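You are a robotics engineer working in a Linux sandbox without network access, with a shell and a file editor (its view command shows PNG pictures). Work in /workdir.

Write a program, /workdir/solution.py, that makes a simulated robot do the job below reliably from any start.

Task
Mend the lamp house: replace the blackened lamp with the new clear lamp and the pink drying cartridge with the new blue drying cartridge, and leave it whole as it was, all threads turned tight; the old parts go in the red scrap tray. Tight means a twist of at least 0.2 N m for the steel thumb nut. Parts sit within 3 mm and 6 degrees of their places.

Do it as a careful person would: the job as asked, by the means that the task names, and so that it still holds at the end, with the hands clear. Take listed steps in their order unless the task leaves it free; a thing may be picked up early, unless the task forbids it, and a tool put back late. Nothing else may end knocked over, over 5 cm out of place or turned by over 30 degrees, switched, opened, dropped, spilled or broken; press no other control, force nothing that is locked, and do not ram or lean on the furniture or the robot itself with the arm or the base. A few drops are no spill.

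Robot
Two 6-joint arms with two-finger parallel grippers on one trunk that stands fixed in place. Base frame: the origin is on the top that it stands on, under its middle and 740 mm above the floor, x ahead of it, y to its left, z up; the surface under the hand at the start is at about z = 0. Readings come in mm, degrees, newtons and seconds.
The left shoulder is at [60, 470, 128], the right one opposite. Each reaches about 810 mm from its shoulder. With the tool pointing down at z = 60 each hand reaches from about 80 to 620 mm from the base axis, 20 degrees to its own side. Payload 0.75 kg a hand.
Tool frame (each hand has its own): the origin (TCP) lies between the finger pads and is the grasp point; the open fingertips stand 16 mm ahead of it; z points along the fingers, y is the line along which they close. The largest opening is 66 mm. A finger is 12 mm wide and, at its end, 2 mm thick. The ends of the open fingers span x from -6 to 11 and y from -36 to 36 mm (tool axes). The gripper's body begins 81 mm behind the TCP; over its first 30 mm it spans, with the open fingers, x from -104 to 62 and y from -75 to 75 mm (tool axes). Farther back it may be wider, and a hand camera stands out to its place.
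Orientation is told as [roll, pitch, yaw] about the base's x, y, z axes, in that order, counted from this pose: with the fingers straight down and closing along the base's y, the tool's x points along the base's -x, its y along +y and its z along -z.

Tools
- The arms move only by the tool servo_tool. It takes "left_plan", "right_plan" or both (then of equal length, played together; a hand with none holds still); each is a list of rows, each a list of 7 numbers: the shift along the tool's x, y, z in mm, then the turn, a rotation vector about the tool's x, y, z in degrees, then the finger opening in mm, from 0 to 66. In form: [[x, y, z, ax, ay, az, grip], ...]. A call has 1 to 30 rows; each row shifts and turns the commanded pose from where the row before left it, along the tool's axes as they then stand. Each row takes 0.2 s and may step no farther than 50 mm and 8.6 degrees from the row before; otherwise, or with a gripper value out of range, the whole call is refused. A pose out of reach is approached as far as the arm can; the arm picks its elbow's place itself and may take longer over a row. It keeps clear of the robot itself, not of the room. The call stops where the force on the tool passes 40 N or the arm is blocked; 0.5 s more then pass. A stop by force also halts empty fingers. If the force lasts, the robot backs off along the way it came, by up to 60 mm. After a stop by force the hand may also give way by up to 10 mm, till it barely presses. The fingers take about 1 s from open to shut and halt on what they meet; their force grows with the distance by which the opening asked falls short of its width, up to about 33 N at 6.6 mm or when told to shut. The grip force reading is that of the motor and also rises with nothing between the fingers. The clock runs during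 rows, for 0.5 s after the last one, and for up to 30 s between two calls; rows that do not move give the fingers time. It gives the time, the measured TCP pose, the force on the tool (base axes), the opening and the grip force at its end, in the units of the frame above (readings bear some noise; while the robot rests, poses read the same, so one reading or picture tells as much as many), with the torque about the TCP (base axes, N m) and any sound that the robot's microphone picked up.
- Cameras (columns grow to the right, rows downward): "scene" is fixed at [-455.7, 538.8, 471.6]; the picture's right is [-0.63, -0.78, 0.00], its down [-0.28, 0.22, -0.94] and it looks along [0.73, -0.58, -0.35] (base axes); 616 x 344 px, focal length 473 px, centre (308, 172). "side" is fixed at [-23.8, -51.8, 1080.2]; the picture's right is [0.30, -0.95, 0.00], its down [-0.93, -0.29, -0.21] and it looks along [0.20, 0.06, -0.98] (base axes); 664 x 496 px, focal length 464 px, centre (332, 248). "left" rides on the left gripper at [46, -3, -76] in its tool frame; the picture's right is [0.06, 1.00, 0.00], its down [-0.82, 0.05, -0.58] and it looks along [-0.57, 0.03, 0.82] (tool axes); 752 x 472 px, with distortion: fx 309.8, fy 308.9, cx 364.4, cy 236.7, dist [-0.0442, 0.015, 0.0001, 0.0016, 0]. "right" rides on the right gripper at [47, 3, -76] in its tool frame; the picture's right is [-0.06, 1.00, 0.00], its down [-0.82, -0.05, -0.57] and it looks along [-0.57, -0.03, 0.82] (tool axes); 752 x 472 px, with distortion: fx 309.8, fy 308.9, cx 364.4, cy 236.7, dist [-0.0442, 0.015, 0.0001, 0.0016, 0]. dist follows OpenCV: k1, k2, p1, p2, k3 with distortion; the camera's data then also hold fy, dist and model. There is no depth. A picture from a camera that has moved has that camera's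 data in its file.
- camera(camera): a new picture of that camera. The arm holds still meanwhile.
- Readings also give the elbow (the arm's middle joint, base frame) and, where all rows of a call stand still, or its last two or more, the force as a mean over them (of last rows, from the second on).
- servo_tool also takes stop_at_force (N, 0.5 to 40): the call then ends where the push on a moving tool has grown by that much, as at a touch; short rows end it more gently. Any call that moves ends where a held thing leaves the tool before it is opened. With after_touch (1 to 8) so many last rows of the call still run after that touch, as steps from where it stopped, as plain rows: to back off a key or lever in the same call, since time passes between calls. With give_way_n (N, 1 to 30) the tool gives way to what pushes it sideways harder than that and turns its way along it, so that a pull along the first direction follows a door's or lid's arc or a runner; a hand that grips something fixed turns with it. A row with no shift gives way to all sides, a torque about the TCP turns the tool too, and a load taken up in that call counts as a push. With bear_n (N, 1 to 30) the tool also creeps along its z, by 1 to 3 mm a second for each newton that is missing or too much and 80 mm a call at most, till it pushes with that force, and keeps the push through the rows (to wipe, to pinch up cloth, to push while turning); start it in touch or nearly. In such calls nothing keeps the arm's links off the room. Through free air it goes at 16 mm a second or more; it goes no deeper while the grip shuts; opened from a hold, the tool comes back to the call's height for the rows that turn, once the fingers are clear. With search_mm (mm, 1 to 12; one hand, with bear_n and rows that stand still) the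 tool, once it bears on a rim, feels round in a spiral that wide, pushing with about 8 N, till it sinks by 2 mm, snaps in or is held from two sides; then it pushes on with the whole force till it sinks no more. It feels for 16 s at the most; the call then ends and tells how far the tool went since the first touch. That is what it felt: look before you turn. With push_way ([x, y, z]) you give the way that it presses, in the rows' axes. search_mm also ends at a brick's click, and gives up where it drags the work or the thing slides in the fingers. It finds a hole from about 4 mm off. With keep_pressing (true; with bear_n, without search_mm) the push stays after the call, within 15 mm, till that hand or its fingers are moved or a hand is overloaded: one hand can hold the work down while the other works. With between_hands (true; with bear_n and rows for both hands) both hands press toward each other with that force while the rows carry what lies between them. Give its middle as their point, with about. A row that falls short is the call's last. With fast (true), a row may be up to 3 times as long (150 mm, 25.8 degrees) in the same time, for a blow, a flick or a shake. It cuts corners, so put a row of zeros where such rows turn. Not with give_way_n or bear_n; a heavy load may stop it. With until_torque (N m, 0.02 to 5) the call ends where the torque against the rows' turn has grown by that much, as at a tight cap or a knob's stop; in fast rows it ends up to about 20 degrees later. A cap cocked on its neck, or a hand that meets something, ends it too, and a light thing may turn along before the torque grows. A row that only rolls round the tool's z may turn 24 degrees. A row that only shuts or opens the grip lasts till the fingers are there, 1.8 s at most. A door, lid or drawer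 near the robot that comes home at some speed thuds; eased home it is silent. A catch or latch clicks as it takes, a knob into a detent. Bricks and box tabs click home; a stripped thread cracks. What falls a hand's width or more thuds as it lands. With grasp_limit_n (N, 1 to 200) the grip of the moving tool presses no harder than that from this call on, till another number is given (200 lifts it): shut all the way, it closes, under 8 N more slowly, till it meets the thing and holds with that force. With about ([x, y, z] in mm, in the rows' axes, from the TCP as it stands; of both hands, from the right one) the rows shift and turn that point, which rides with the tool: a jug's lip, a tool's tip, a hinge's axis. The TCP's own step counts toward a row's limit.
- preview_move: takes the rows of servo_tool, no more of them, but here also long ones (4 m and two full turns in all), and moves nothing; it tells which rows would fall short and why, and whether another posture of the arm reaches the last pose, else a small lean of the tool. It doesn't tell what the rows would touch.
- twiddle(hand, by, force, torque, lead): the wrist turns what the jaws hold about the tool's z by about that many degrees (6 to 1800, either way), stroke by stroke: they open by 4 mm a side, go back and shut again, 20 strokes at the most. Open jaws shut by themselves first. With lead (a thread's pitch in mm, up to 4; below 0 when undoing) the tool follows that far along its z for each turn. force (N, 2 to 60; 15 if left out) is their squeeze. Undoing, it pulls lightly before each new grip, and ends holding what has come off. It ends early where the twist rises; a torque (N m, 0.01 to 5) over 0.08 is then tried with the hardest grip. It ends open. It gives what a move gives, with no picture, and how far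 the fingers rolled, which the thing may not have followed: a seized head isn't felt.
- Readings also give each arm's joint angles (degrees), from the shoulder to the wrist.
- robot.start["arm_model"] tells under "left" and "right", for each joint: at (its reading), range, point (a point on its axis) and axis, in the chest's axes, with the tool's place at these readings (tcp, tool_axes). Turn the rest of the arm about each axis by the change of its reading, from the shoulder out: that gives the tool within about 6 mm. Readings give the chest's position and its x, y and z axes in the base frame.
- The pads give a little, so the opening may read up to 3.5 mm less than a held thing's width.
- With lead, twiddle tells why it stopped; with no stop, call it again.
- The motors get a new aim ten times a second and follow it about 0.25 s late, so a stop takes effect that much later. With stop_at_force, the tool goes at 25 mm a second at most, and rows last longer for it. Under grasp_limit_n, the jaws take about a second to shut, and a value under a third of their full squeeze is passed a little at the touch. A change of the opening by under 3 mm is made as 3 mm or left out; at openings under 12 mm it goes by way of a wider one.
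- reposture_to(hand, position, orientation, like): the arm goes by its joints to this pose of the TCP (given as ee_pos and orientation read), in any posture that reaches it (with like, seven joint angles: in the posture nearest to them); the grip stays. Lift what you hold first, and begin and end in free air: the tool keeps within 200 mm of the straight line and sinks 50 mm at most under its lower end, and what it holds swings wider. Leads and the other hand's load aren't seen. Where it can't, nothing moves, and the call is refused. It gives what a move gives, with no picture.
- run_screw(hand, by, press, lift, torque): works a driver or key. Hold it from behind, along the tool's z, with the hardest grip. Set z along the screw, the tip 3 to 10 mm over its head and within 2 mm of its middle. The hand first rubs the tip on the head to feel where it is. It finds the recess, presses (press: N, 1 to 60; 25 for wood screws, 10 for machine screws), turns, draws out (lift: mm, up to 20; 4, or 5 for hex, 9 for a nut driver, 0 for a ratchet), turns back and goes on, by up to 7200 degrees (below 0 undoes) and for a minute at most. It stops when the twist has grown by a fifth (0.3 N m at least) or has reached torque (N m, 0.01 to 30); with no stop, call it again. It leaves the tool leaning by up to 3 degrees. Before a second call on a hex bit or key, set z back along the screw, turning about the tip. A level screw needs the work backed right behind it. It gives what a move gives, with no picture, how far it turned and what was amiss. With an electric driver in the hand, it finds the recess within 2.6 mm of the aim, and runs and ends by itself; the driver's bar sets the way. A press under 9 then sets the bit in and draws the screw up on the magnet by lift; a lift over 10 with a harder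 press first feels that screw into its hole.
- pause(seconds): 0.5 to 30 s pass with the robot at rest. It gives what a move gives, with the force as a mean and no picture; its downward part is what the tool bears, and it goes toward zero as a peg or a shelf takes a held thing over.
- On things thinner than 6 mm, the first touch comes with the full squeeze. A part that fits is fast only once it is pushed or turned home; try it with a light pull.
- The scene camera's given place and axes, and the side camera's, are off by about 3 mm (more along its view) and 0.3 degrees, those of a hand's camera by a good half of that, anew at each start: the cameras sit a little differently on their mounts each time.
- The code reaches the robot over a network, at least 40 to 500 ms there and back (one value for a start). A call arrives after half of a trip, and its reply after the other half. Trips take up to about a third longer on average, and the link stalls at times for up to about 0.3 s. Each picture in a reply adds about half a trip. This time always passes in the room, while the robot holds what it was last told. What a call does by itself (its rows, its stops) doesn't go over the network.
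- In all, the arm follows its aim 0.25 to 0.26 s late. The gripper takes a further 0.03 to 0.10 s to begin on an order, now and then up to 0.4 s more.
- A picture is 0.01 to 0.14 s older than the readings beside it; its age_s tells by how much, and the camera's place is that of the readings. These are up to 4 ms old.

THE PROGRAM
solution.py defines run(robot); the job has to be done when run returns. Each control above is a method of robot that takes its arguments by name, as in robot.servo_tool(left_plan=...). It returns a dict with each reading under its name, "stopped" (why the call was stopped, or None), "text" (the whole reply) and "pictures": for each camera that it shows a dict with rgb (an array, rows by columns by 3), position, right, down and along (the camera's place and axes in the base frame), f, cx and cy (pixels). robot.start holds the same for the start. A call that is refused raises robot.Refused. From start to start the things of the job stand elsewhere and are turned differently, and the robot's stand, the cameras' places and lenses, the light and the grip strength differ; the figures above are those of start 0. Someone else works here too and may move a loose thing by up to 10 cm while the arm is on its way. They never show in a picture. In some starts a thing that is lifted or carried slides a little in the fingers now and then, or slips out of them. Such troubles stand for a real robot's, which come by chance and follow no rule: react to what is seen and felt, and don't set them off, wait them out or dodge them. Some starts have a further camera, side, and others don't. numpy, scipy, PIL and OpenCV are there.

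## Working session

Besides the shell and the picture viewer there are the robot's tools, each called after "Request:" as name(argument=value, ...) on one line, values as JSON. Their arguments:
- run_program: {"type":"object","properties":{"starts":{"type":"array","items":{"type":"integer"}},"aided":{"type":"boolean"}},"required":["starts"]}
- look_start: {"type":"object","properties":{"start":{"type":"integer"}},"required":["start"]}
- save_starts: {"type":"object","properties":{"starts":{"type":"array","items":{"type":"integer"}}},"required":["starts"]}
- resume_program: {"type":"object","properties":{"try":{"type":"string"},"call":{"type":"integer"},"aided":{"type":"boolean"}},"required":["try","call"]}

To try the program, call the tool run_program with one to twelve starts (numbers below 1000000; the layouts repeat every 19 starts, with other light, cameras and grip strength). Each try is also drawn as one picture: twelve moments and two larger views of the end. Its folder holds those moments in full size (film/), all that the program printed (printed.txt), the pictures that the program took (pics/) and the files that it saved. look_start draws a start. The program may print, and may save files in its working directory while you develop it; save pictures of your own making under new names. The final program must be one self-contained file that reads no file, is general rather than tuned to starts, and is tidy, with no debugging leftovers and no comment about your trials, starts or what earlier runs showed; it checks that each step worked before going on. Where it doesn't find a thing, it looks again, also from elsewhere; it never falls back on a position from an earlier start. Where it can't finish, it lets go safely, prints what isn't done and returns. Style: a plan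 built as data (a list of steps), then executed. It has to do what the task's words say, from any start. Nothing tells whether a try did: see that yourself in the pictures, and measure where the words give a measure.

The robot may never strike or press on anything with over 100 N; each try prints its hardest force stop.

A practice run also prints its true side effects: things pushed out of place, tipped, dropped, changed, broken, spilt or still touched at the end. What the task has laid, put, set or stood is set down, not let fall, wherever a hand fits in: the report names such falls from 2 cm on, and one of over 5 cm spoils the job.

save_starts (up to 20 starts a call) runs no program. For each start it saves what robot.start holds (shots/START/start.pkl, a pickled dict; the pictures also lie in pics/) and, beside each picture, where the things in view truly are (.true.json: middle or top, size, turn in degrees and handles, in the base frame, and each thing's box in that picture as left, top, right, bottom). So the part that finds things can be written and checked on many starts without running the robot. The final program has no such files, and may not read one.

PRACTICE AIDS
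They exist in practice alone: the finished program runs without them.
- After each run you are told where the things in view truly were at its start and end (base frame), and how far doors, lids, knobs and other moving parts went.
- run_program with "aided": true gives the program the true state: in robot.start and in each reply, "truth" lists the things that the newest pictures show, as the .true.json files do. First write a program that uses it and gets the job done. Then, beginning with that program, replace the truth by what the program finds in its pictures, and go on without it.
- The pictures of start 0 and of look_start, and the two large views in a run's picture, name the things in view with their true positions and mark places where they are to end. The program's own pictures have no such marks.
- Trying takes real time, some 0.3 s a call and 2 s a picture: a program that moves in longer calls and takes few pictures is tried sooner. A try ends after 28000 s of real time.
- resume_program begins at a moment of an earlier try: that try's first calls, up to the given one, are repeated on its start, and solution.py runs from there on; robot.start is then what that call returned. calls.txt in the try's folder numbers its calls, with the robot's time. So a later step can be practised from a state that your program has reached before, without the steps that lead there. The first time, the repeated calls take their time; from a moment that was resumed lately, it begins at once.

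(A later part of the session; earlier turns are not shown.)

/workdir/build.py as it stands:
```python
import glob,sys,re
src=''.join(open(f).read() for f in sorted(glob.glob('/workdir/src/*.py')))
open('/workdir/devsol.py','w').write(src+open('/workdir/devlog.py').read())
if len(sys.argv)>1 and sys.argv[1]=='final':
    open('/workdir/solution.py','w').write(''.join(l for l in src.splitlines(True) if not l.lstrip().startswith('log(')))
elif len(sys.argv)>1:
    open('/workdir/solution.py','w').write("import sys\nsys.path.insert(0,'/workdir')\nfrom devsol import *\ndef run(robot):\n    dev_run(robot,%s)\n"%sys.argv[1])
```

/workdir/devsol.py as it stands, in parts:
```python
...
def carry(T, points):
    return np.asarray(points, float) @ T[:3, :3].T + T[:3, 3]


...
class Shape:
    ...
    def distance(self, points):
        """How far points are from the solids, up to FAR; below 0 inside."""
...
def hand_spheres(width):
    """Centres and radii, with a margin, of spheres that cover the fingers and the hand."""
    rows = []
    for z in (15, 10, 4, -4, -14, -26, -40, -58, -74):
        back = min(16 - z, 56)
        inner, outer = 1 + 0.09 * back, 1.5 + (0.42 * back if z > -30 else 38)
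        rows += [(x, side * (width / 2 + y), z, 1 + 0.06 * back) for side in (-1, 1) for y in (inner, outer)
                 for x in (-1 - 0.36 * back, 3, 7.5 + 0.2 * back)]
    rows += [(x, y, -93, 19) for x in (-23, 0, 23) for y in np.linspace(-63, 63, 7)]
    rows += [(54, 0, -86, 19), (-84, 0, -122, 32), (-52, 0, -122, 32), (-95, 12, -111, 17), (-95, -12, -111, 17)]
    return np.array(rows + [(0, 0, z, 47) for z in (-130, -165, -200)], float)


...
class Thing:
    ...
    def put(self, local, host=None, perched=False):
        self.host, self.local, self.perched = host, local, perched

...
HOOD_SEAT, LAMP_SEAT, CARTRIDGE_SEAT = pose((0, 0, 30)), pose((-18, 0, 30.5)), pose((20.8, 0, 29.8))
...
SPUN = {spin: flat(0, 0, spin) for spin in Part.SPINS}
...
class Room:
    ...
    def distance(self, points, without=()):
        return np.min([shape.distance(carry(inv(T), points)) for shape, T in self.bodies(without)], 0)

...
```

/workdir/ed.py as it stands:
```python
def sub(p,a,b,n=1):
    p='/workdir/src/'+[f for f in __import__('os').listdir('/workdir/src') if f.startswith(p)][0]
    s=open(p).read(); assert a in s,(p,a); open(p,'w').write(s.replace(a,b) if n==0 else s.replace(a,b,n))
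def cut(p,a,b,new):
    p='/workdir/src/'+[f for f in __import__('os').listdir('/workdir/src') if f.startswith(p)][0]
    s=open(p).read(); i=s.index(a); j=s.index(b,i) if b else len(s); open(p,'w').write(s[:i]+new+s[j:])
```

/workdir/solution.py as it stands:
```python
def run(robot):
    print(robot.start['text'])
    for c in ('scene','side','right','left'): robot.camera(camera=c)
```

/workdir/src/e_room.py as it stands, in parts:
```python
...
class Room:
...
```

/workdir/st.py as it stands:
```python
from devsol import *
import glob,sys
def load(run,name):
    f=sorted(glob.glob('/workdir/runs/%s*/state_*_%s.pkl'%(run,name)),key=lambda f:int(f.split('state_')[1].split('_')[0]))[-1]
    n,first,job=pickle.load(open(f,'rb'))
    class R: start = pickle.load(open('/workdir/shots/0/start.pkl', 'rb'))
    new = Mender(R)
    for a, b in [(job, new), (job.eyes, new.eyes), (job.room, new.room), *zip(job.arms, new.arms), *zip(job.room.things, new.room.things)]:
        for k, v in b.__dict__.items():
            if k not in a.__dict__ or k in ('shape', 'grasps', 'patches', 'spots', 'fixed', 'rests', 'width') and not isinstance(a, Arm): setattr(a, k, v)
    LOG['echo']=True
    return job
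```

View /workdir/v/a.png

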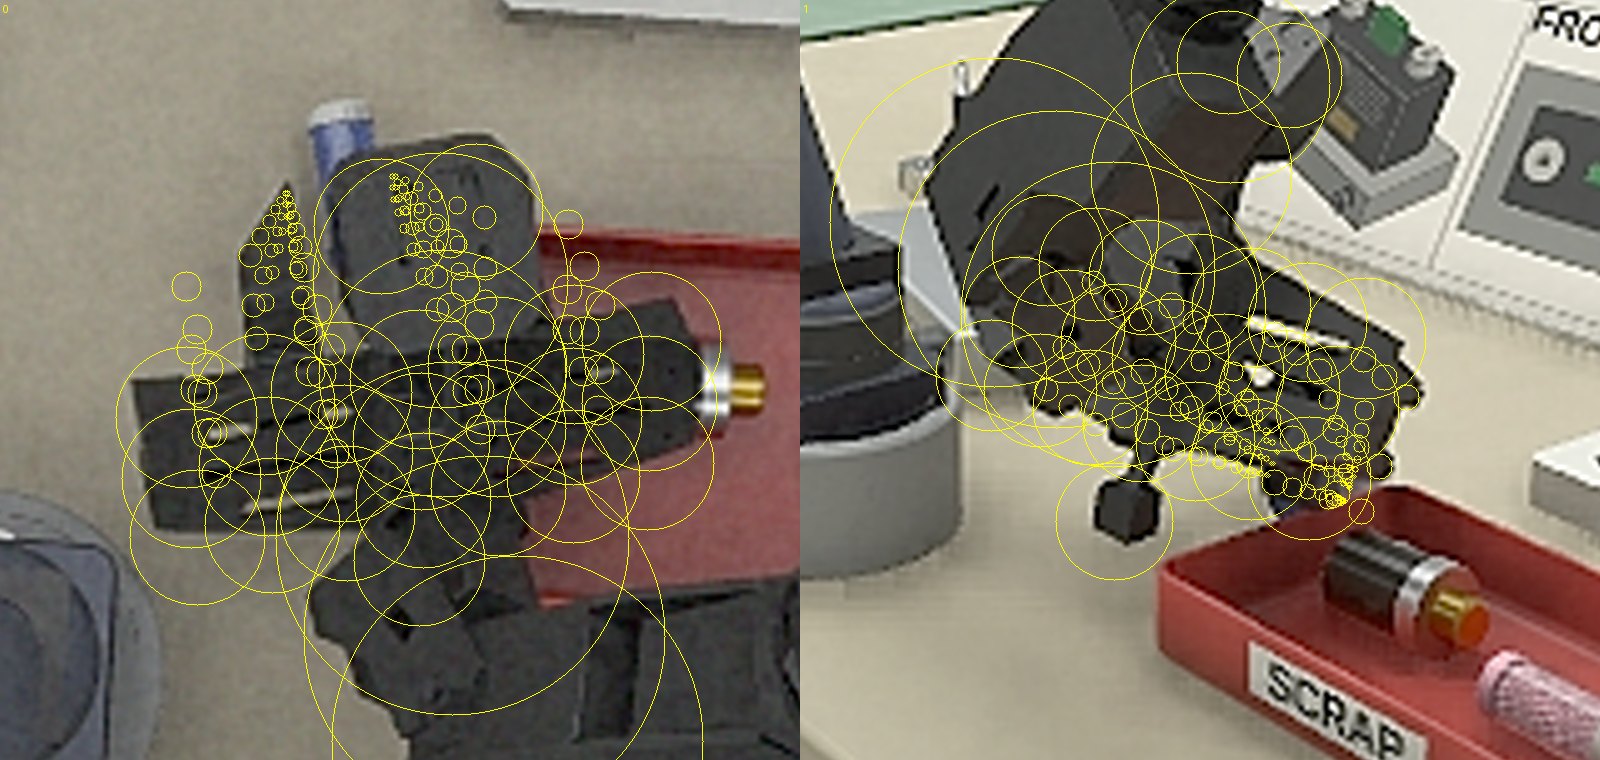

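```bash
cd /workdir
python3 - <<'E'
from ed import *
sub('c',"""    for z in (15, 10, 4, -4, -14, -26, -40, -58, -74):
        back = min(16 - z, 56)
        inner, outer = 1 + 0.09 * back, 1.5 + (0.42 * back if z > -30 else 38)
        rows += [(x, side * (width / 2 + y), z, 1 + 0.06 * back) for side in (-1, 1) for y in (inner, outer)
                 for x in (-1 - 0.36 * back, 3, 7.5 + 0.2 * back)]
""","""    for z in (15, 10, 4, -4, -14, -25, -36, -47, -59, -72):
        back = min(16 - z, 56)
        inner, outer = 1 + 0.09 * back, 1.5 + (0.42 * back if z > -30 else 38)
        xs, ys = (-1 - 0.36 * back, 3, 7.5 + 0.2 * back), np.linspace(inner, outer, 2 + int(outer / 16))
        rows += [(x, side * (width / 2 + y), z, 1 + 0.06 * back) for side, x, y in product((-1, 1), xs, ys)]
""")
E
python3 build.py; cat all16.sh; cat t16.py; python3 t20.py | head -4
```

```text
A="055_start76 055_start58 055_start78 055_start79 056_start61 055_start81 055_start82 055_start45 055_start84 056_start85"
B="055_start86 055_start68 056_start69 056_start70 055_start71 056_start72 056_start73 055_start74 056_start75"
timeout 560 python3 t16.py $A > v/o1.txt 2>&1 & timeout 560 python3 t16.py $B > v/o2.txt 2>&1; wait; cat v/o1.txt v/o2.txt
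# offline planner on real states: t16.py runs... [F=1 flips the house] [SEED=n random jiggle]
from st import *
import os
def sim(run,flip,seed):
    m=load(run,'step9'); room=m.room; LOG['echo']=bool(os.environ.get('E'))
    rng=np.random.default_rng(seed)
    for th in (room.new_lamp,room.new_cartridge):
        if not th.known: print(run,'unknown',th.name); return
        if th.resting()[0]!=1: th.put(flat(*th.resting()[1])@th.rests[1])
    if flip: room.house.put(room.house.T@HALF_TURN)
    if seed:
        def free(th): return room.distance(carry(th.T,th.hull),[th]).min()
        for th,pos,yaw,need in ((room.house,25,40,25),(room.new_lamp,60,360,14),(room.new_cartridge,60,360,14)):
            old=th.local
            for _ in range(300):
                way,pl=th.resting() if _==0 else (way,pl)
                th.put(flat(*(pl+rng.uniform(-1,1,3)*(pos,pos,yaw)))@th.rests[way])
                if free(th)>need: break
            else: th.put(old)
    for a in m.arms: a.read=a.kin.forward(a.readings_for(a.kin.angles(a.home)))
    out=[]
    def setT(arm,T): arm.read=arm.kin.forward(arm.readings_for(arm.kin.angles(T)))
    def travel(arm,T):
        for o in m.arms:
            if o is not arm and gap(o.T,o.home)[0]>50: room.route(o,o.home); setT(o,o.home)
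        room.route(arm,T); setT(arm,T)
    def quality(arm,part,grasp,tool,foot):
        f=[room.clearance(arm,[tool],w,without=[part])[2].min() for w in (grasp.opening,grasp.width)]
        lens=(tool@arm.mount)[:3,3]; line=lens+np.linspace(0.05,0.65,13)[:,None]*(foot+12*Z-lens)
        return '<%.0f,%.0f s%.0f%s>'%(*f,room.distance(line,[part]).min(),'!'*int(room.slack))
    def pick(arm,part,grasp,tool):
        qq=quality(arm,part,grasp,tool,part.T[:3,3]) if part.host else ''
        arm.grip=arm.width=grasp.opening; part.grasp=grasp
        travel(arm,tool@pose((0,0,-65))); lift=room.own_site(part).lift
        setT(arm,shifted(tool,Z*lift)); part.put(inv(grasp.T),arm); part.floor=0; arm.width=grasp.width; arm.grip=0
        out.append('%s%d%s'%(arm.side[0],round(np.degrees(np.arccos(-grasp.T[2,2]))),'*'*int(grasp.cost//3)+('u' if grasp.T[2,0]>.1 else ''))+qq)
    def place(arm,part,site,target):
        T=target@inv(part.local); travel(arm,shifted(T,Z*site.lift)); setT(arm,T@pose((0,0,-65))); arm.width=arm.grip=part.grasp.opening
        if site.host: out[-1]+=quality(arm,part,part.grasp,T,site.T[:3,3]); part.put(inv(site.host.T)@site.T,site.host)
        else: part.put(target); part.floor=site.floor; out[-1]+='T' if site.floor else 'L'
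    def press(part):
        tip=np.array([3.4,0,16.1]); g=Grasp(pose(Z*part.high[2],DOWN)@pose(-tip),0,0)
        if not np.isfinite(room.access(m.hand,part,g,[Site(part.T)])[0][0]): out.append('NOPRESS')
    m.eyes.look_at=lambda *a:(None,None); m.pick,m.place,m.eyes.refresh,m.eyes.hunt=pick,place,lambda:0,lambda t:0; m.press_home=press
    t0=time.time()
    for name,f,*a in m.steps()[9:13]:
        try: f(*a); out.append('|')
        except Hitch as h: out.append('FAIL %s: %s'%(name,h)); break
    print('L%d'%(int(run.split('start')[1])%19),' '.join(out),'%ds'%(time.time()-t0),flush=True)
for r in sys.argv[1:]: sim(r,int(os.environ.get('F',0)),int(os.environ.get('SEED',0)))
[135.3 -97.7  23.7]
[ 17.9 -42.8 -36.    4.1] [ 106.4 -148.3   31.3] -2.0
[ 17.9 -54.1 -36.    4.1] [ 109.  -159.3   31.2] 3.4
[ 18.7 -42.9 -47.    4.4] [  97.5 -150.5   37.3] 3.7
```

```bash
cd /workdir; bash all16.sh; echo; F=1 bash all16.sh
```

```text
L0 r46u<4,4 s19>T | r90*L l38u<8,6 s23> | r46u<8,6 s6>T | r90L l38u<9,6 s13> | 31s
L1 l46u<4,4 s19>T | l38u<14,11 s18> | l46<8,6 s1>L r55T | r115*L l66<0,4 s19> | 25s
L2 l46u<15,11 s11>T | r90L l38u<14,11 s18> | r46u<8,6 s6>T | l90uL l38u<9,6 s14> | 22s
L3 r46u<4,4 s19>T | r90L r38u<8,6 s23> | r55<8,6 s2>T | r90uL r38u<9,6 s13> | 18s
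L4 r46u<4,4 s19>T | r46u<4,4 s19> | r66<0,4 s20>T | r55u<0,3 s26> | 8s
L5 r46u<4,4 s19>T | r90L l38u<14,11 s18> | r66<0,4 s19>T | r66<0,4 s19> | 16s
L6 l46u<4,4 s19>T | l90L l38u<8,6 s23> | l46u<8,6 s5>T | r66u<1,1 s29> | 14s
L7 r46u<13,11 s13>T | l55uL r46u<13,11 s13> | r66<0,4 s18>L l55T | r90L r66<0,4 s18> | 37s
L8 r46u<4,4 s19>T | l90L l38u<14,11 s18> | r55<8,6 s1>T | l38u<9,6 s14> | 17s
L9 l55u<15,11 s3>T | r90L l38u<14,11 s19> | r38u<9,6 s14>L r55T | r90L l38u<9,6 s14> | 26s
L10 l55<8,3 s3>T | r90uL l38u<7,6 s23> | l66<0,4 s19>L r55T | l66u<1,1 s30> | 27s
L11 r55u<7,3 s7>L l90T | l90L r46u<7,3 s13> | r55u<0,3 s26>L l90T | l90L r55u<0,3 s26> | 24s
L12 l55u<15,11 s2>T | r90L l46u<15,11 s11> | r55u<0,3 s28>T | r90L l38u<9,6 s13> | 24s
L13 r46u<4,4 s20>T | r90L r38u<8,6 s24> | r55<8,6 s2>T | r90*L r38u<9,6 s14> | 13s
L14 l55u<15,11 s3>T | l46u<4,4 s19> | l38u<9,6 s14>L r55T | l90L l38u<9,6 s14> | 22s
L15 r46u<4,4 s19>T | r90L r38u<8,6 s23> | r46u<8,6 s5>T | r90L r38u<9,6 s12> | 17s
L16 r46u<4,4 s19>T | r90L r46u<4,4 s19> | r46u<8,6 s6>T | r90L r38u<9,6 s14> | 16s
L17 l55<8,3 s3>T | l90L l38u<13,11 s18> | r55<-1,2 s21!>T | r55<-1,2 s21!> | 27s
L18 l55u<15,11 s3>T | r90L l38u<14,11 s18> | r55<8,6 s2>T | l90L l38u<9,6 s14> | 23s

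L0 r46u<7,3 s13>T | r90*L l38u<14,11 s17> | l38u<9,6 s13>L r55T | r90L l38u<9,6 s13> | 29s
L1 r55<8,3 s5>T | l38u<14,11 s18> | l55u<0,3 s27>T | r115*L l38u<9,6 s14> | 16s
L2 r46u<15,11 s11>T | r46u<15,11 s11> | l55u<8,6 s-1>T | l90uL l38u<9,6 s14> | 20s
L3 r46u<15,11 s11>T | r90L r38u<14,11 s18> | l55<1,-1 s7!!>T | r90uL l38u<3,-1 s13!!> | 74s
L4 l46u<4,4 s19>T | l55u<2,2 s14> | l55<8,6 s2>L r55T | l90L l38u<9,6 s13> | 19s
L5 l46u<4,4 s19>T | r90L l46u<4,4 s19> | r55u<0,3 s26>T | r90uL l38u<9,6 s14> | 26s
L6 l46u<15,11 s11>T | l90L l38u<14,11 s18> | r55u<0,3 s27>T | r66u<0,0 s30> | 13s
L7 l46u<7,3 s13>T | l55uL r46u<4,4 s20> | r55u<0,3 s25>T | r90L r38u<9,6 s15> | 26s
L8 r46u<15,11 s10>T | l90L l38u<14,11 s18> | l38u<9,6 s14>L r55T | l38u<9,6 s14> | 24s
L9 l46u<4,4 s20>T | l90L r38u<14,11 s19> | l38u<9,6 s14>L r55T | l66<0,4 s19> | 21s
L10 r46u<7,3 s12>T | r90uL l38u<8,4 s17> | l55u<0,3 s27>T | l66u<0,0 s29> | 19s
L11 l66<7,3 s4>T | l90L r38u<8,6 s24> | r55u<0,3 s27>L l90T | l90L r55u<0,3 s27> | 25s
L12 l46u<4,4 s19>T | l90L r38u<14,11 s18> | l38u<9,6 s13>L r55T | r90L l38u<9,6 s13> | 28s
L13 r46u<15,11 s12>T | r90L r38u<14,11 s19> | l46u<4,-1 s7!>T | r90*L l46u<4,-1 s7!> | 35s
L14 l55u<15,11 s3>T | l46u<15,11 s11> | l38u<9,6 s14>L r55T | l90L l38u<9,6 s14> | 23s
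L15 r46u<15,11 s10>T | r90L r38u<14,11 s17> | l55<-1,2 s21!>T | r90L l55<-1,2 s21!> | 44s
L16 r55<8,3 s3>T | r55u<7,3 s7> | l55<-1,2 s23!>T | l90L l55<-1,2 s23!> | 27s
L17 r46u<7,3 s12>T | r46u<7,3 s12> | l38u<6,6 s14>L r66T | r46L l38u<6,6 s14> | 19s
L18 r55<8,3 s5>T | r46u<7,3 s11> | l55u<8,6 s-1>T | l90L l38u<9,6 s14> | 13s
```

```bash
cd /workdir; cat > t21.py <<'E'
from st import *
import devsol
job=load(sys.argv[1],'step9'); room=job.room
room.old_lamp.put(None); room.new_lamp.put(LAMP_SEAT,room.house); part=room.old_cartridge
for g in part.grasps:
    if g.cost>=3: continue
    res=[]
    for spin in range(0,360,15):
        T=part.T@SPUN[spin]@g.T; r=[]
        for w in (g.opening,g.width):
            sp=hand_spheres(w); d=room.distance(carry(T,sp[:,:3]),[part])-sp[:,3]; i=np.argmin(d); r.append((d[i],sp[i]))
        res.append((spin,)+min(r,key=lambda e:e[0]))
    print(round(np.degrees(np.arccos(-g.T[2,2]))),'u' if g.T[2,0]>.1 else ' ',' '.join('%d'%r[1] for r in res))
    if round(np.degrees(np.arccos(-g.T[2,2])))==55: print('   ',[tuple(r[2][:3].round().astype(int).tolist()) for r in res])
E
python3 t21.py 055_start74; grep "plan\|approach" runs/055_start74/log.txt | cut -c1-120
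```

```text
38 u 5 -1 -6 -5 -5 -5 -3 -5 -7 -14 -10 -9 -2 -9 -10 -14 -7 -5 -3 -32 -41 -7 -6 -1
38   6 0 -7 -5 -5 -6 -3 -5 -10 -12 -6 -5 -1 -5 -6 -12 -10 -5 -3 -6 -6 -5 -7 0
46 u 5 0 -5 -6 -4 -4 -1 -4 -8 -15 -12 -12 -3 -12 -12 -15 -8 -4 -1 -35 -42 -12 -5 0
46   6 -1 -5 -5 -4 -5 -2 -4 -8 -14 -10 -10 -2 -10 -10 -14 -8 -4 -2 -30 -30 -5 -5 -1
55 u 5 0 -6 -6 -6 -4 0 -3 -11 -14 -11 -12 -15 -12 -11 -14 -11 -10 -11 -48 -50 -21 -10 -8
    [(-12, 14, -14), (-12, -14, -14), (16, -14, -25), (-8, -20, -4), (14, -24, -14), (12, -24, -4), (10, -21, 4), (3, 28, -14), (3, 28, -14), (-12, 28, -14), (-12, 18, -14), (-16, 14, -25), (-84, 0, -122), (-16, -14, -25), (-12, -18, -14), (-12, -28, -14), (3, -28, -14), (-23, 63, -93), (-95, 12, -111), (0, 0, -200), (0, 0, -200), (-52, 0, -122), (-23, -63, -93), (-23, -63, -93)]
55   5 -1 -4 -5 -5 -4 0 -3 -11 -15 -14 -12 -2 -12 -14 -15 -11 -6 -5 -48 -49 -7 -7 -3
    [(14, -14, -14), (14, 14, -14), (14, 14, -14), (3, 18, -14), (-12, 24, -14), (-8, 24, -4), (-8, 24, -4), (3, -28, -14), (3, -28, -14), (14, -28, -14), (16, -19, -25), (16, -14, -25), (16, 14, -25), (16, 14, -25), (16, 19, -25), (14, 28, -14), (3, 28, -14), (23, -63, -93), (23, -63, -93), (0, 0, -200), (0, 0, -200), (0, 0, -165), (23, 63, -93), (23, 63, -93)]
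66 u 5 -9 -6 -5 -6 -3 0 -4 -10 -11 -11 -10 -13 -10 -11 -11 -16 -26 -26 -48 -55 -28 -27 -14
66   5 -1 -6 -4 -6 -4 0 -2 -10 -12 -13 -13 -2 -13 -13 -12 -10 -25 -24 -48 -54 -20 -25 -13
90 u -14 -10 -9 -7 -5 -28 -43 -47 -38 -17 -13 -40 -58 -18 -13 -13 -28 -32 -32 -53 -69 -36 -32 -20
90   -9 -4 -6 -4 -5 -25 -41 -44 -35 -14 -18 -41 -52 -23 -18 -11 -10 -27 -26 -53 -69 -36 -26 -17
[54|070] plan thumb nut left g0 c0.0->[ 30. 210.   0.] 2.89
[58|075] approach 5.79 6.94
[130|156] plan thumb nut left g0 c0.0->[ 30. 120.   0.] 3.44
[132|158] approach 6.16 6.94
[208|240] plan hood left g0 c0.0->[180. 270.   0.] 2.45
[210|242] approach 42.53 18.95
[234|267] plan blackened lamp left g46 c0.0->[  -5. -246.   18.]T 10.49
[236|269] approach 12.27 14.27
[276|311] plan clear lamp right g46 c0.0->[151.  73.  32.]H 13.81
[279|314] approach 18.99 4.48
[336|373] plan pink cartridge right g46 c0.0->[  70. -305.   13.]T 10.74
[340|377] approach 3.86 2.86
[376|414] plan blue cartridge right g38 c0.9->[144.  36.  31.]H 8.37
[379|417] approach 30.64 8.95
[429|469] plan hood left g0 c0.0->[146.  55.  30.]H 1.46
[431|471] approach 38.44 35.00
[462|502] plan thumb nut left g0 c0.0->[157. 100.  96.]H 0.53
[474|514] plan thumb nut left g0 c0.0->[157. 100.  96.]H 4.52
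[476|516] approach 25.26 16.92
[555|597] plan thumb nut left g0 c0.0->[134.   9.  96.]H 0.58
[557|599] approach 38.52 16.88
```

```bash
cd /workdir; cat > t22.py <<'E'
import devsol, numpy as np, sys
def old(width):
    rows = []
    for z in (15, 10, 4, -4, -14, -26, -40, -58, -74):
        back = min(16 - z, 56)
        inner, outer = 1 + 0.09 * back, 1.5 + (0.42 * back if z > -30 else 38)
        rows += [(x, side * (width / 2 + y), z, 1 + 0.06 * back) for side in (-1, 1) for y in (inner, outer)
                 for x in (-1 - 0.36 * back, 3, 7.5 + 0.2 * back)]
    rows += [(x, y, -93, 19) for x in (-23, 0, 23) for y in np.linspace(-63, 63, 7)]
    rows += [(54, 0, -86, 19), (-84, 0, -122, 32), (-52, 0, -122, 32), (-95, 12, -111, 17), (-95, -12, -111, 17)]
    return np.array(rows + [(0, 0, z, 47) for z in (-130, -165, -200)], float)
devsol.hand_spheres=old
exec(open('t16.py').read())
E
(python3 t22.py 055_start74 & F=1 python3 t22.py 055_start79 055_start72 056_start72 056_start73 056_start70 2>&1 | grep -v Trace; wait) 2>&1 | tail; F=1 python3 t22.py 056_start72 056_start73 056_start70
```

```text
L3 r46u<15,11 s11>T | r90L r38u<14,11 s18> | l55<1,-1 s7!!>T | r90uL l38u<3,-1 s13!!> | 54s
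  File "/workdir/t22.py", line 13, in <module>
    exec(open('t16.py').read())
    ~~~~^^^^^^^^^^^^^^^^^^^^^^^
  File "<string>", line 50, in <module>
  File "<string>", line 5, in sim
  File "/workdir/st.py", line 4, in load
    f=sorted(glob.glob('/workdir/runs/%s*/state_*_%s.pkl'%(run,name)),key=lambda f:int(f.split('state_')[1].split('_')[0]))[-1]
      ~~~~~~~~~~~~~~~~~~~~~~~~~~~~~~~~~~~~~~~~~~~~~~~~~~~~~~~~~~~~~~~~~~~~~~~~~~~~~~~~~~~~~~~~~~~~~~~~~~~~~~~~~~~~~~~~~~~~~^^^^
IndexError: list index out of range
L15 r46u<15,11 s10>T | r90L r38u<14,11 s17> | l55<-1,2 s21!>T | r90L l55<-1,2 s21!> | 34s
L16 r55<7,3 s3>T | r55u<7,3 s7> | l55<-1,2 s23!>T | l90L l55<-1,2 s23!> | 22s
L13 r46u<15,11 s12>T | r90L r38u<14,11 s19> | l46u<4,-1 s7!>T | r90*L l46u<4,-1 s7!> | 26s
```

```bash
cd /workdir; python3 t22.py 055_start74;  grep -h "plan pink\|plan blue" runs/0*_start17/log.txt runs/0*_start55/log.txt runs/0*_start74/log.txt runs/0*_start112/log.txt 2>/dev/null| cut -c1-120; E=1 python3 t16.py 055_start74 | cut -c1-200
```

```text
L17 l55<7,3 s3>T | l90L l38u<13,11 s18> | r55<-1,2 s21!>T | r55<-1,2 s21!> | 21s
[305|347] plan pink cartridge right g46 c0.0->[  71. -306.   13.]T 10.19
[340|383] plan blue cartridge right g38 c0.9->[149.  37.  32.]H 8.41
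[336|373] plan pink cartridge right g46 c0.0->[  70. -305.   13.]T 10.74
[376|414] plan blue cartridge right g38 c0.9->[144.  36.  31.]H 8.37
[377|416] plan pink cartridge None inf
[377|416] plan pink cartridge right g55 c0.3->[  30. -299.   13.]T 8.99
[419|459] plan blue cartridge None inf
[419|459] plan blue cartridge right g55 c0.3->[144.  34.  30.]H 8.17
 plan blackened lamp left g55 c0.3->[  -5. -246.   18.]T 13.05
 plan clear lamp left g90 c0.6->[ 84. 256.  14.] 14.92
 plan clear lamp left g38 c0.9->[152.  73.  30.]H 4.59
 plan pink cartridge None inf
 plan pink cartridge right g55 c0.3->[  69. -307.   14.]T 9.23
 plan blue cartridge None inf
 plan blue cartridge right g55 c0.3->[144.  35.  29.]H 8.05
L17 l55<8,3 s3>T | l90L l38u<13,11 s18> | r55<-1,2 s21!>T | r55<-1,2 s21!> | 27s
```

```bash
cd /workdir; python3 build.py "blind=True"; cat solution.py
```

```text
import sys
sys.path.insert(0,'/workdir')
from devsol import *
def run(robot):
    dev_run(robot,blind=True)
```

Request:
run_program(starts=[126,127,134,109,110,111,113,114,116,117,118,119], aided=true)

```text
start 126: the program ran to its end; ended at 1389 s after 750 calls; force stops 0; side effects: none; picture: runs/062_start126/film.png
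truly, at the start (base frame, mm): lamp house base middle [166.0, 124.0, 52.0], turned -105.0 degrees; lamp hood middle [171.0, 123.0, 75.0], turned -105.0 degrees; blue drying cartridge middle [151.0, -98.0, 10.0], turned 12.0 degrees; clear lamp middle [235.0, -35.0, 14.0], turned 66.0 degrees; steel thumb nut middle [184.0, 169.0, 104.0], turned -105.0 degrees; steel thumb nut middle [158.0, 76.0, 104.0], turned -105.0 degrees; lamp scrap top [80.0, -240.0, 4.0], turned -90.0 degrees; leaflet middle [437.0, 98.0, 133.0], turned -88.0 degrees; spares holder middle [230.0, -240.0, 10.0], turned -90.0 degrees; red scrap tray middle [80.0, -240.0, 15.0], turned -90.0 degrees
truly, at the end (base frame, mm): lamp house base middle [163.0, 126.0, 52.0], turned -108.0 degrees; lamp hood middle [168.0, 124.0, 75.0], turned -108.0 degrees; blue drying cartridge middle [161.0, 105.0, 54.0], turned -39.0 degrees; clear lamp middle [173.0, 140.0, 59.0], turned 60.0 degrees; steel thumb nut middle [153.0, 79.0, 104.0], turned 13.0 degrees; steel thumb nut middle [183.0, 170.0, 104.0], turned 2.0 degrees; blackened lamp middle [71.0, -199.0, 18.0], turned -5.0 degrees; pink drying cartridge middle [76.0, -268.0, 14.0], turned 180.0 degrees; lamp scrap top [81.0, -235.0, 4.0], turned -90.0 degrees; spares holder middle [230.0, -240.0, 10.0], turned -90.0 degrees; red scrap tray middle [81.0, -235.0, 15.0], turned -90.0 degrees
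DONE
calls 750 wall 1679 cpu 158

start 127: the program ran to its end; ended at 1392 s after 703 calls; force stops 0; side effects: none; picture: runs/062_start127/film.png
truly, at the start (base frame, mm): lamp house base middle [161.0, 2.0, 52.0], turned -73.0 degrees; lamp hood middle [165.0, 4.0, 75.0], turned -73.0 degrees; blue drying cartridge middle [224.0, -126.0, 10.0], turned 175.0 degrees; clear lamp middle [174.0, -196.0, 14.0], turned 149.0 degrees; steel thumb nut middle [151.0, 50.0, 104.0], turned -73.0 degrees; steel thumb nut middle [180.0, -42.0, 104.0], turned -73.0 degrees; lamp scrap top [80.0, -240.0, 4.0], turned -90.0 degrees; leaflet middle [406.0, 65.0, 133.0], turned -80.0 degrees; spares holder middle [230.0, -240.0, 10.0], turned -90.0 degrees; red scrap tray middle [80.0, -240.0, 15.0], turned -90.0 degrees
truly, at the end (base frame, mm): lamp house base middle [160.0, 5.0, 52.0], turned -73.0 degrees; lamp hood middle [165.0, 6.0, 75.0], turned -72.0 degrees; blue drying cartridge middle [172.0, -14.0, 54.0], turned -63.0 degrees; clear lamp middle [160.0, 23.0, 59.0], turned -83.0 degrees; steel thumb nut middle [151.0, 52.0, 104.0], turned 55.0 degrees; steel thumb nut middle [179.0, -39.0, 104.0], turned 54.0 degrees; blackened lamp middle [83.0, -209.0, 18.0], turned -81.0 degrees; pink drying cartridge middle [77.0, -275.0, 14.0], turned -180.0 degrees; lamp scrap top [80.0, -240.0, 4.0], turned -90.0 degrees; spares holder middle [230.0, -241.0, 10.0], turned -90.0 degrees; red scrap tray middle [80.0, -240.0, 15.0], turned -90.0 degrees
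put on the hood: the hood has moved
DONE
calls 703 wall 1638 cpu 135

start 134: the program ran to its end; ended at 1285 s after 712 calls; force stops 0; side effects: none; picture: runs/062_start134/film.png
truly, at the start (base frame, mm): lamp house base middle [185.0, 109.0, 52.0], turned -24.0 degrees; lamp hood middle [188.0, 114.0, 75.0], turned -24.0 degrees; blue drying cartridge middle [63.0, -77.0, 10.0], turned -68.0 degrees; clear lamp middle [159.0, -95.0, 14.0], turned 153.0 degrees; steel thumb nut middle [144.0, 133.0, 104.0], turned -24.0 degrees; steel thumb nut middle [231.0, 95.0, 104.0], turned -24.0 degrees; lamp scrap top [80.0, -240.0, 4.0], turned -90.0 degrees; leaflet middle [437.0, -71.0, 133.0], turned -88.0 degrees; spares holder middle [230.0, -240.0, 10.0], turned -90.0 degrees; red scrap tray middle [80.0, -240.0, 15.0], turned -90.0 degrees
truly, at the end (base frame, mm): lamp house base middle [189.0, 119.0, 52.0], turned -21.0 degrees; lamp hood middle [191.0, 124.0, 75.0], turned -21.0 degrees; blue drying cartridge middle [211.0, 116.0, 54.0], turned -33.0 degrees; clear lamp middle [175.0, 130.0, 59.0], turned 148.0 degrees; steel thumb nut middle [146.0, 141.0, 104.0], turned 87.0 degrees; steel thumb nut middle [235.0, 106.0, 104.0], turned 148.0 degrees; blackened lamp middle [80.0, -196.0, 18.0], turned 9.0 degrees; pink drying cartridge middle [81.0, -270.0, 14.0], turned 0.0 degrees; lamp scrap top [80.0, -235.0, 4.0], turned -90.0 degrees; spares holder middle [230.0, -240.0, 10.0], turned -90.0 degrees; red scrap tray middle [80.0, -235.0, 15.0], turned -90.0 degrees
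DONE
calls 712 wall 1547 cpu 135

start 109: the program ran to its end; ended at 1415 s after 699 calls; force stops 0; side effects: none; picture: runs/062_start109/film.png
truly, at the start (base frame, mm): lamp house base middle [81.0, 188.0, 52.0], turned -19.0 degrees; lamp hood middle [82.0, 193.0, 75.0], turned -19.0 degrees; blue drying cartridge middle [172.0, -78.0, 10.0], turned 97.0 degrees; clear lamp middle [234.0, -24.0, 14.0], turned 80.0 degrees; steel thumb nut middle [37.0, 209.0, 104.0], turned -19.0 degrees; steel thumb nut middle [128.0, 177.0, 104.0], turned -19.0 degrees; lamp scrap top [30.0, -240.0, 4.0], turned -90.0 degrees; spares holder middle [180.0, -240.0, 10.0], turned -90.0 degrees; leaflet middle [431.0, 13.0, 133.0], turned -84.0 degrees; leaflet middle [389.0, -890.0, 133.0], turned -90.0 degrees
truly, at the end (base frame, mm): lamp house base middle [84.0, 194.0, 52.0], turned -17.0 degrees; lamp hood middle [86.0, 198.0, 75.0], turned -17.0 degrees; blue drying cartridge middle [105.0, 192.0, 54.0], turned -42.0 degrees; clear lamp middle [69.0, 204.0, 59.0], turned -6.0 degrees; steel thumb nut middle [39.0, 213.0, 104.0], turned 71.0 degrees; steel thumb nut middle [131.0, 184.0, 104.0], turned -144.0 degrees; blackened lamp middle [22.0, -203.0, 18.0], turned 155.0 degrees; pink drying cartridge middle [30.0, -266.0, 14.0], turned 0.0 degrees; lamp scrap top [30.0, -231.0, 4.0], turned -90.0 degrees; spares holder middle [180.0, -240.0, 10.0], turned -90.0 degrees
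DONE
calls 699 wall 1638 cpu 139

start 110: the program ran to its end; ended at 1603 s after 762 calls; force stops 0; side effects: none; picture: runs/062_start110/film.png
truly, at the start (base frame, mm): lamp house base middle [152.0, 45.0, 52.0], turned -75.0 degrees; lamp hood middle [157.0, 46.0, 75.0], turned -75.0 degrees; blue drying cartridge middle [118.0, -113.0, 10.0], turned -4.0 degrees; clear lamp middle [361.0, -214.0, 14.0], turned -57.0 degrees; steel thumb nut middle [145.0, 93.0, 104.0], turned -75.0 degrees; steel thumb nut middle [169.0, 0.0, 104.0], turned -75.0 degrees; lamp scrap top [80.0, -240.0, 4.0], turned -90.0 degrees; leaflet middle [448.0, 81.0, 133.0], turned -74.0 degrees; spares holder middle [230.0, -240.0, 10.0], turned -90.0 degrees; red scrap tray middle [80.0, -240.0, 15.0], turned -90.0 degrees
truly, at the end (base frame, mm): lamp house base middle [152.0, 47.0, 52.0], turned -75.0 degrees; lamp hood middle [157.0, 48.0, 75.0], turned -75.0 degrees; blue drying cartridge middle [163.0, 27.0, 54.0], turned -87.0 degrees; clear lamp middle [153.0, 65.0, 59.0], turned -63.0 degrees; steel thumb nut middle [144.0, 95.0, 104.0], turned -27.0 degrees; steel thumb nut middle [170.0, 2.0, 104.0], turned 60.0 degrees; blackened lamp middle [78.0, -278.0, 18.0], turned -98.0 degrees; pink drying cartridge middle [82.0, -203.0, 14.0], turned 89.0 degrees; lamp scrap top [80.0, -240.0, 4.0], turned -90.0 degrees; spares holder middle [230.0, -240.0, 10.0], turned -90.0 degrees; red scrap tray middle [80.0, -240.0, 15.0], turned -90.0 degrees
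put on and tighten a thumb nut: a thumb nut does not take the thread
DONE
calls 762 wall 1775 cpu 132

start 111: the program ran to its end; ended at 1279 s after 696 calls; force stops 0; side effects: none; picture: runs/062_start111/film.png
truly, at the start (base frame, mm): lamp house base middle [140.0, 56.0, 52.0], turned -83.0 degrees; lamp hood middle [145.0, 56.0, 75.0], turned -83.0 degrees; blue drying cartridge middle [125.0, -90.0, 10.0], turned -146.0 degrees; clear lamp middle [238.0, -306.0, 14.0], turned -166.0 degrees; steel thumb nut middle [139.0, 104.0, 104.0], turned -83.0 degrees; steel thumb nut middle [151.0, 9.0, 104.0], turned -83.0 degrees; lamp scrap top [30.0, -240.0, 4.0], turned -90.0 degrees; leaflet middle [392.0, 37.0, 133.0], turned -104.0 degrees; spares holder middle [180.0, -240.0, 10.0], turned -90.0 degrees; red scrap tray middle [30.0, -240.0, 15.0], turned -90.0 degrees
truly, at the end (base frame, mm): lamp house base middle [140.0, 59.0, 52.0], turned -83.0 degrees; lamp hood middle [144.0, 59.0, 75.0], turned -83.0 degrees; blue drying cartridge middle [147.0, 38.0, 54.0], turned -96.0 degrees; clear lamp middle [143.0, 76.0, 59.0], turned -93.0 degrees; steel thumb nut middle [139.0, 107.0, 104.0], turned 20.0 degrees; steel thumb nut middle [150.0, 12.0, 104.0], turned 23.0 degrees; blackened lamp middle [25.0, -207.0, 18.0], turned -100.0 degrees; pink drying cartridge middle [14.0, -302.0, 14.0], turned -59.0 degrees; lamp scrap top [30.0, -240.0, 4.0], turned -90.0 degrees; spares holder middle [180.0, -240.0, 10.0], turned -90.0 degrees; red scrap tray middle [30.0, -240.0, 15.0], turned -90.0 degrees
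DONE
calls 696 wall 1560 cpu 130

start 113: the program ran to its end; ended at 1374 s after 721 calls; force stops 0; side effects: none; picture: runs/062_start113/film.png
truly, at the start (base frame, mm): lamp house base middle [136.0, 196.0, 52.0], turned -44.0 degrees; lamp hood middle [139.0, 199.0, 75.0], turned -44.0 degrees; blue drying cartridge middle [70.0, -67.0, 10.0], turned 89.0 degrees; clear lamp middle [291.0, -225.0, 14.0], turned -87.0 degrees; steel thumb nut middle [105.0, 233.0, 104.0], turned -44.0 degrees; steel thumb nut middle [174.0, 166.0, 104.0], turned -44.0 degrees; lamp scrap top [30.0, -240.0, 4.0], turned -90.0 degrees; leaflet middle [405.0, 114.0, 133.0], turned -84.0 degrees; spares holder middle [180.0, -240.0, 10.0], turned -90.0 degrees; leaflet middle [389.0, -890.0, 133.0], turned -90.0 degrees
truly, at the end (base frame, mm): lamp house base middle [137.0, 200.0, 52.0], turned -42.0 degrees; lamp hood middle [140.0, 203.0, 75.0], turned -42.0 degrees; blue drying cartridge middle [157.0, 189.0, 54.0], turned -54.0 degrees; clear lamp middle [128.0, 215.0, 59.0], turned 126.0 degrees; steel thumb nut middle [105.0, 236.0, 104.0], turned 83.0 degrees; steel thumb nut middle [176.0, 171.0, 104.0], turned 26.0 degrees; blackened lamp middle [14.0, -195.0, 18.0], turned 159.0 degrees; pink drying cartridge middle [29.0, -270.0, 14.0], turned 180.0 degrees; lamp scrap top [32.0, -233.0, 4.0], turned -90.0 degrees; spares holder middle [180.0, -240.0, 10.0], turned -90.0 degrees; leaflet middle [405.0, 114.0, 133.0], turned -84.0 degrees; red scrap tray middle [32.0, -233.0, 15.0], turned -90.0 degrees
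DONE
calls 721 wall 1664 cpu 143

start 114: the program ran to its end; ended at 1513 s after 699 calls; force stops 0; side effects: none; picture: runs/062_start114/film.png
truly, at the start (base frame, mm): lamp house base middle [140.0, 173.0, 52.0], turned -88.0 degrees; lamp hood middle [145.0, 173.0, 75.0], turned -88.0 degrees; blue drying cartridge middle [168.0, -30.0, 10.0], turned 14.0 degrees; clear lamp middle [237.0, -293.0, 14.0], turned 1.0 degrees; steel thumb nut middle [144.0, 221.0, 104.0], turned -88.0 degrees; steel thumb nut middle [147.0, 125.0, 104.0], turned -88.0 degrees; lamp scrap top [30.0, -240.0, 4.0], turned -90.0 degrees; spares holder middle [189.0, -295.0, 10.0], turned -63.0 degrees; leaflet middle [405.0, 113.0, 133.0], turned -78.0 degrees; leaflet middle [389.0, -890.0, 133.0], turned -90.0 degrees
truly, at the end (base frame, mm): lamp house base middle [139.0, 173.0, 52.0], turned -89.0 degrees; lamp hood middle [144.0, 173.0, 75.0], turned -89.0 degrees; blue drying cartridge middle [144.0, 152.0, 54.0], turned -92.0 degrees; clear lamp middle [144.0, 190.0, 59.0], turned -102.0 degrees; steel thumb nut middle [145.0, 125.0, 104.0], turned -135.0 degrees; steel thumb nut middle [143.0, 221.0, 104.0], turned 12.0 degrees; blackened lamp middle [28.0, -207.0, 18.0], turned -99.0 degrees; pink drying cartridge middle [13.0, -295.0, 14.0], turned -60.0 degrees; lamp scrap top [30.0, -240.0, 4.0], turned -90.0 degrees; spares holder middle [187.0, -296.0, 10.0], turned -65.0 degrees; leaflet middle [405.0, 113.0, 133.0], turned -78.0 degrees; red scrap tray middle [30.0, -240.0, 15.0], turned -90.0 degrees
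DONE
calls 699 wall 1718 cpu 155

start 116: the program ran to its end; ended at 1453 s after 730 calls; force stops 0; side effects: none; picture: runs/062_start116/film.png
truly, at the start (base frame, mm): lamp house base middle [127.0, 194.0, 52.0], turned -101.0 degrees; lamp hood middle [131.0, 193.0, 75.0], turned -101.0 degrees; blue drying cartridge middle [107.0, 38.0, 10.0], turned -1.0 degrees; clear lamp middle [90.0, -118.0, 14.0], turned -124.0 degrees; steel thumb nut middle [140.0, 240.0, 104.0], turned -101.0 degrees; steel thumb nut middle [123.0, 146.0, 104.0], turned -101.0 degrees; lamp scrap top [30.0, -240.0, 4.0], turned -90.0 degrees; spares holder middle [180.0, -240.0, 10.0], turned -90.0 degrees; leaflet middle [378.0, -68.0, 133.0], turned -88.0 degrees; leaflet middle [389.0, -890.0, 133.0], turned -90.0 degrees
truly, at the end (base frame, mm): lamp house base middle [124.0, 196.0, 52.0], turned -102.0 degrees; lamp hood middle [129.0, 195.0, 75.0], turned -101.0 degrees; blue drying cartridge middle [124.0, 174.0, 54.0], turned -136.0 degrees; clear lamp middle [132.0, 211.0, 59.0], turned 88.0 degrees; steel thumb nut middle [119.0, 148.0, 104.0], turned 17.0 degrees; steel thumb nut middle [139.0, 242.0, 104.0], turned -52.0 degrees; blackened lamp middle [18.0, -226.0, 18.0], turned 153.0 degrees; pink drying cartridge middle [44.0, -294.0, 14.0], turned 58.0 degrees; lamp scrap top [27.0, -240.0, 4.0], turned -92.0 degrees; spares holder middle [180.0, -240.0, 10.0], turned -90.0 degrees; red scrap tray middle [27.0, -240.0, 15.0], turned -92.0 degrees
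put the blackened lamp in the tray: the left arm was stopped: it is blocked
put the blackened lamp in the tray: the left arm was stopped: it is blocked
DONE
calls 730 wall 1697 cpu 155

start 117: the program ran to its end; ended at 1420 s after 657 calls; force stops 0; side effects: none; picture: runs/062_start117/film.png
truly, at the start (base frame, mm): lamp house base middle [175.0, 71.0, 52.0], turned -64.0 degrees; lamp hood middle [180.0, 73.0, 75.0], turned -64.0 degrees; blue drying cartridge middle [257.0, -110.0, 10.0], turned 161.0 degrees; clear lamp middle [175.0, -81.0, 14.0], turned 24.0 degrees; steel thumb nut middle [159.0, 117.0, 104.0], turned -64.0 degrees; steel thumb nut middle [201.0, 30.0, 104.0], turned -64.0 degrees; lamp scrap top [30.0, -240.0, 4.0], turned -90.0 degrees; leaflet middle [404.0, 73.0, 133.0], turned -89.0 degrees; spares holder middle [180.0, -240.0, 10.0], turned -90.0 degrees; red scrap tray middle [30.0, -240.0, 15.0], turned -90.0 degrees
truly, at the end (base frame, mm): lamp house base middle [174.0, 70.0, 52.0], turned -65.0 degrees; lamp hood middle [179.0, 72.0, 75.0], turned -65.0 degrees; blue drying cartridge middle [187.0, 53.0, 54.0], turned -52.0 degrees; clear lamp middle [171.0, 88.0, 59.0], turned -53.0 degrees; steel thumb nut middle [158.0, 116.0, 104.0], turned 30.0 degrees; steel thumb nut middle [199.0, 29.0, 104.0], turned 62.0 degrees; blackened lamp middle [30.0, -279.0, 18.0], turned -99.0 degrees; pink drying cartridge middle [30.0, -205.0, 14.0], turned 90.0 degrees; lamp scrap top [30.0, -240.0, 4.0], turned -90.0 degrees; spares holder middle [180.0, -240.0, 10.0], turned -90.0 degrees; red scrap tray middle [30.0, -240.0, 15.0], turned -90.0 degrees
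DONE
calls 657 wall 1669 cpu 132

start 118: the program ran to its end; ended at 1433 s after 698 calls; force stops 0; side effects: none; picture: runs/062_start118/film.png
truly, at the start (base frame, mm): lamp house base middle [169.0, 72.0, 52.0], turned -130.0 degrees; lamp hood middle [173.0, 68.0, 75.0], turned -130.0 degrees; blue drying cartridge middle [177.0, -67.0, 10.0], turned 171.0 degrees; clear lamp middle [243.0, -100.0, 14.0], turned 44.0 degrees; steel thumb nut middle [204.0, 105.0, 104.0], turned -130.0 degrees; steel thumb nut middle [142.0, 32.0, 104.0], turned -130.0 degrees; lamp scrap top [30.0, -240.0, 4.0], turned -90.0 degrees; leaflet middle [423.0, 37.0, 133.0], turned -97.0 degrees; spares holder middle [180.0, -240.0, 10.0], turned -90.0 degrees; red scrap tray middle [30.0, -240.0, 15.0], turned -90.0 degrees
truly, at the end (base frame, mm): lamp house base middle [167.0, 76.0, 52.0], turned -133.0 degrees; lamp hood middle [170.0, 71.0, 75.0], turned -133.0 degrees; blue drying cartridge middle [156.0, 57.0, 54.0], turned -44.0 degrees; clear lamp middle [182.0, 85.0, 59.0], turned -122.0 degrees; steel thumb nut middle [137.0, 37.0, 104.0], turned -39.0 degrees; steel thumb nut middle [203.0, 107.0, 104.0], turned -52.0 degrees; blackened lamp middle [28.0, -279.0, 18.0], turned -99.0 degrees; pink drying cartridge middle [32.0, -205.0, 14.0], turned 150.0 degrees; lamp scrap top [30.0, -240.0, 4.0], turned -90.0 degrees; spares holder middle [180.0, -240.0, 10.0], turned -90.0 degrees; red scrap tray middle [30.0, -240.0, 15.0], turned -90.0 degrees
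DONE
calls 698 wall 1692 cpu 122

start 119: the program ran to its end; ended at 1349 s after 729 calls; force stops 0; side effects: none; picture: runs/062_start119/film.png
truly, at the start (base frame, mm): lamp house base middle [167.0, 101.0, 52.0], turned -129.0 degrees; lamp hood middle [170.0, 98.0, 75.0], turned -129.0 degrees; blue drying cartridge middle [127.0, -155.0, 10.0], turned 87.0 degrees; clear lamp middle [276.0, -67.0, 14.0], turned 124.0 degrees; steel thumb nut middle [201.0, 135.0, 104.0], turned -129.0 degrees; steel thumb nut middle [141.0, 60.0, 104.0], turned -129.0 degrees; lamp scrap top [30.0, -240.0, 4.0], turned -90.0 degrees; leaflet middle [431.0, -30.0, 133.0], turned -87.0 degrees; spares holder middle [180.0, -240.0, 10.0], turned -90.0 degrees; red scrap tray middle [30.0, -240.0, 15.0], turned -90.0 degrees
truly, at the end (base frame, mm): lamp house base middle [157.0, 109.0, 52.0], turned -133.0 degrees; lamp hood middle [162.0, 106.0, 75.0], turned -133.0 degrees; blue drying cartridge middle [147.0, 90.0, 54.0], turned -42.0 degrees; clear lamp middle [173.0, 118.0, 59.0], turned 36.0 degrees; steel thumb nut middle [129.0, 71.0, 104.0], turned -46.0 degrees; steel thumb nut middle [194.0, 141.0, 104.0], turned -54.0 degrees; blackened lamp middle [29.0, -203.0, 18.0], turned 99.0 degrees; pink drying cartridge middle [31.0, -276.0, 14.0], turned 180.0 degrees; lamp scrap top [33.0, -240.0, 4.0], turned -90.0 degrees; spares holder middle [180.0, -240.0, 10.0], turned -90.0 degrees; red scrap tray middle [33.0, -240.0, 15.0], turned -90.0 degrees
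put on and tighten a thumb nut: a thumb nut does not take the thread
DONE
calls 729 wall 1646 cpu 140
```

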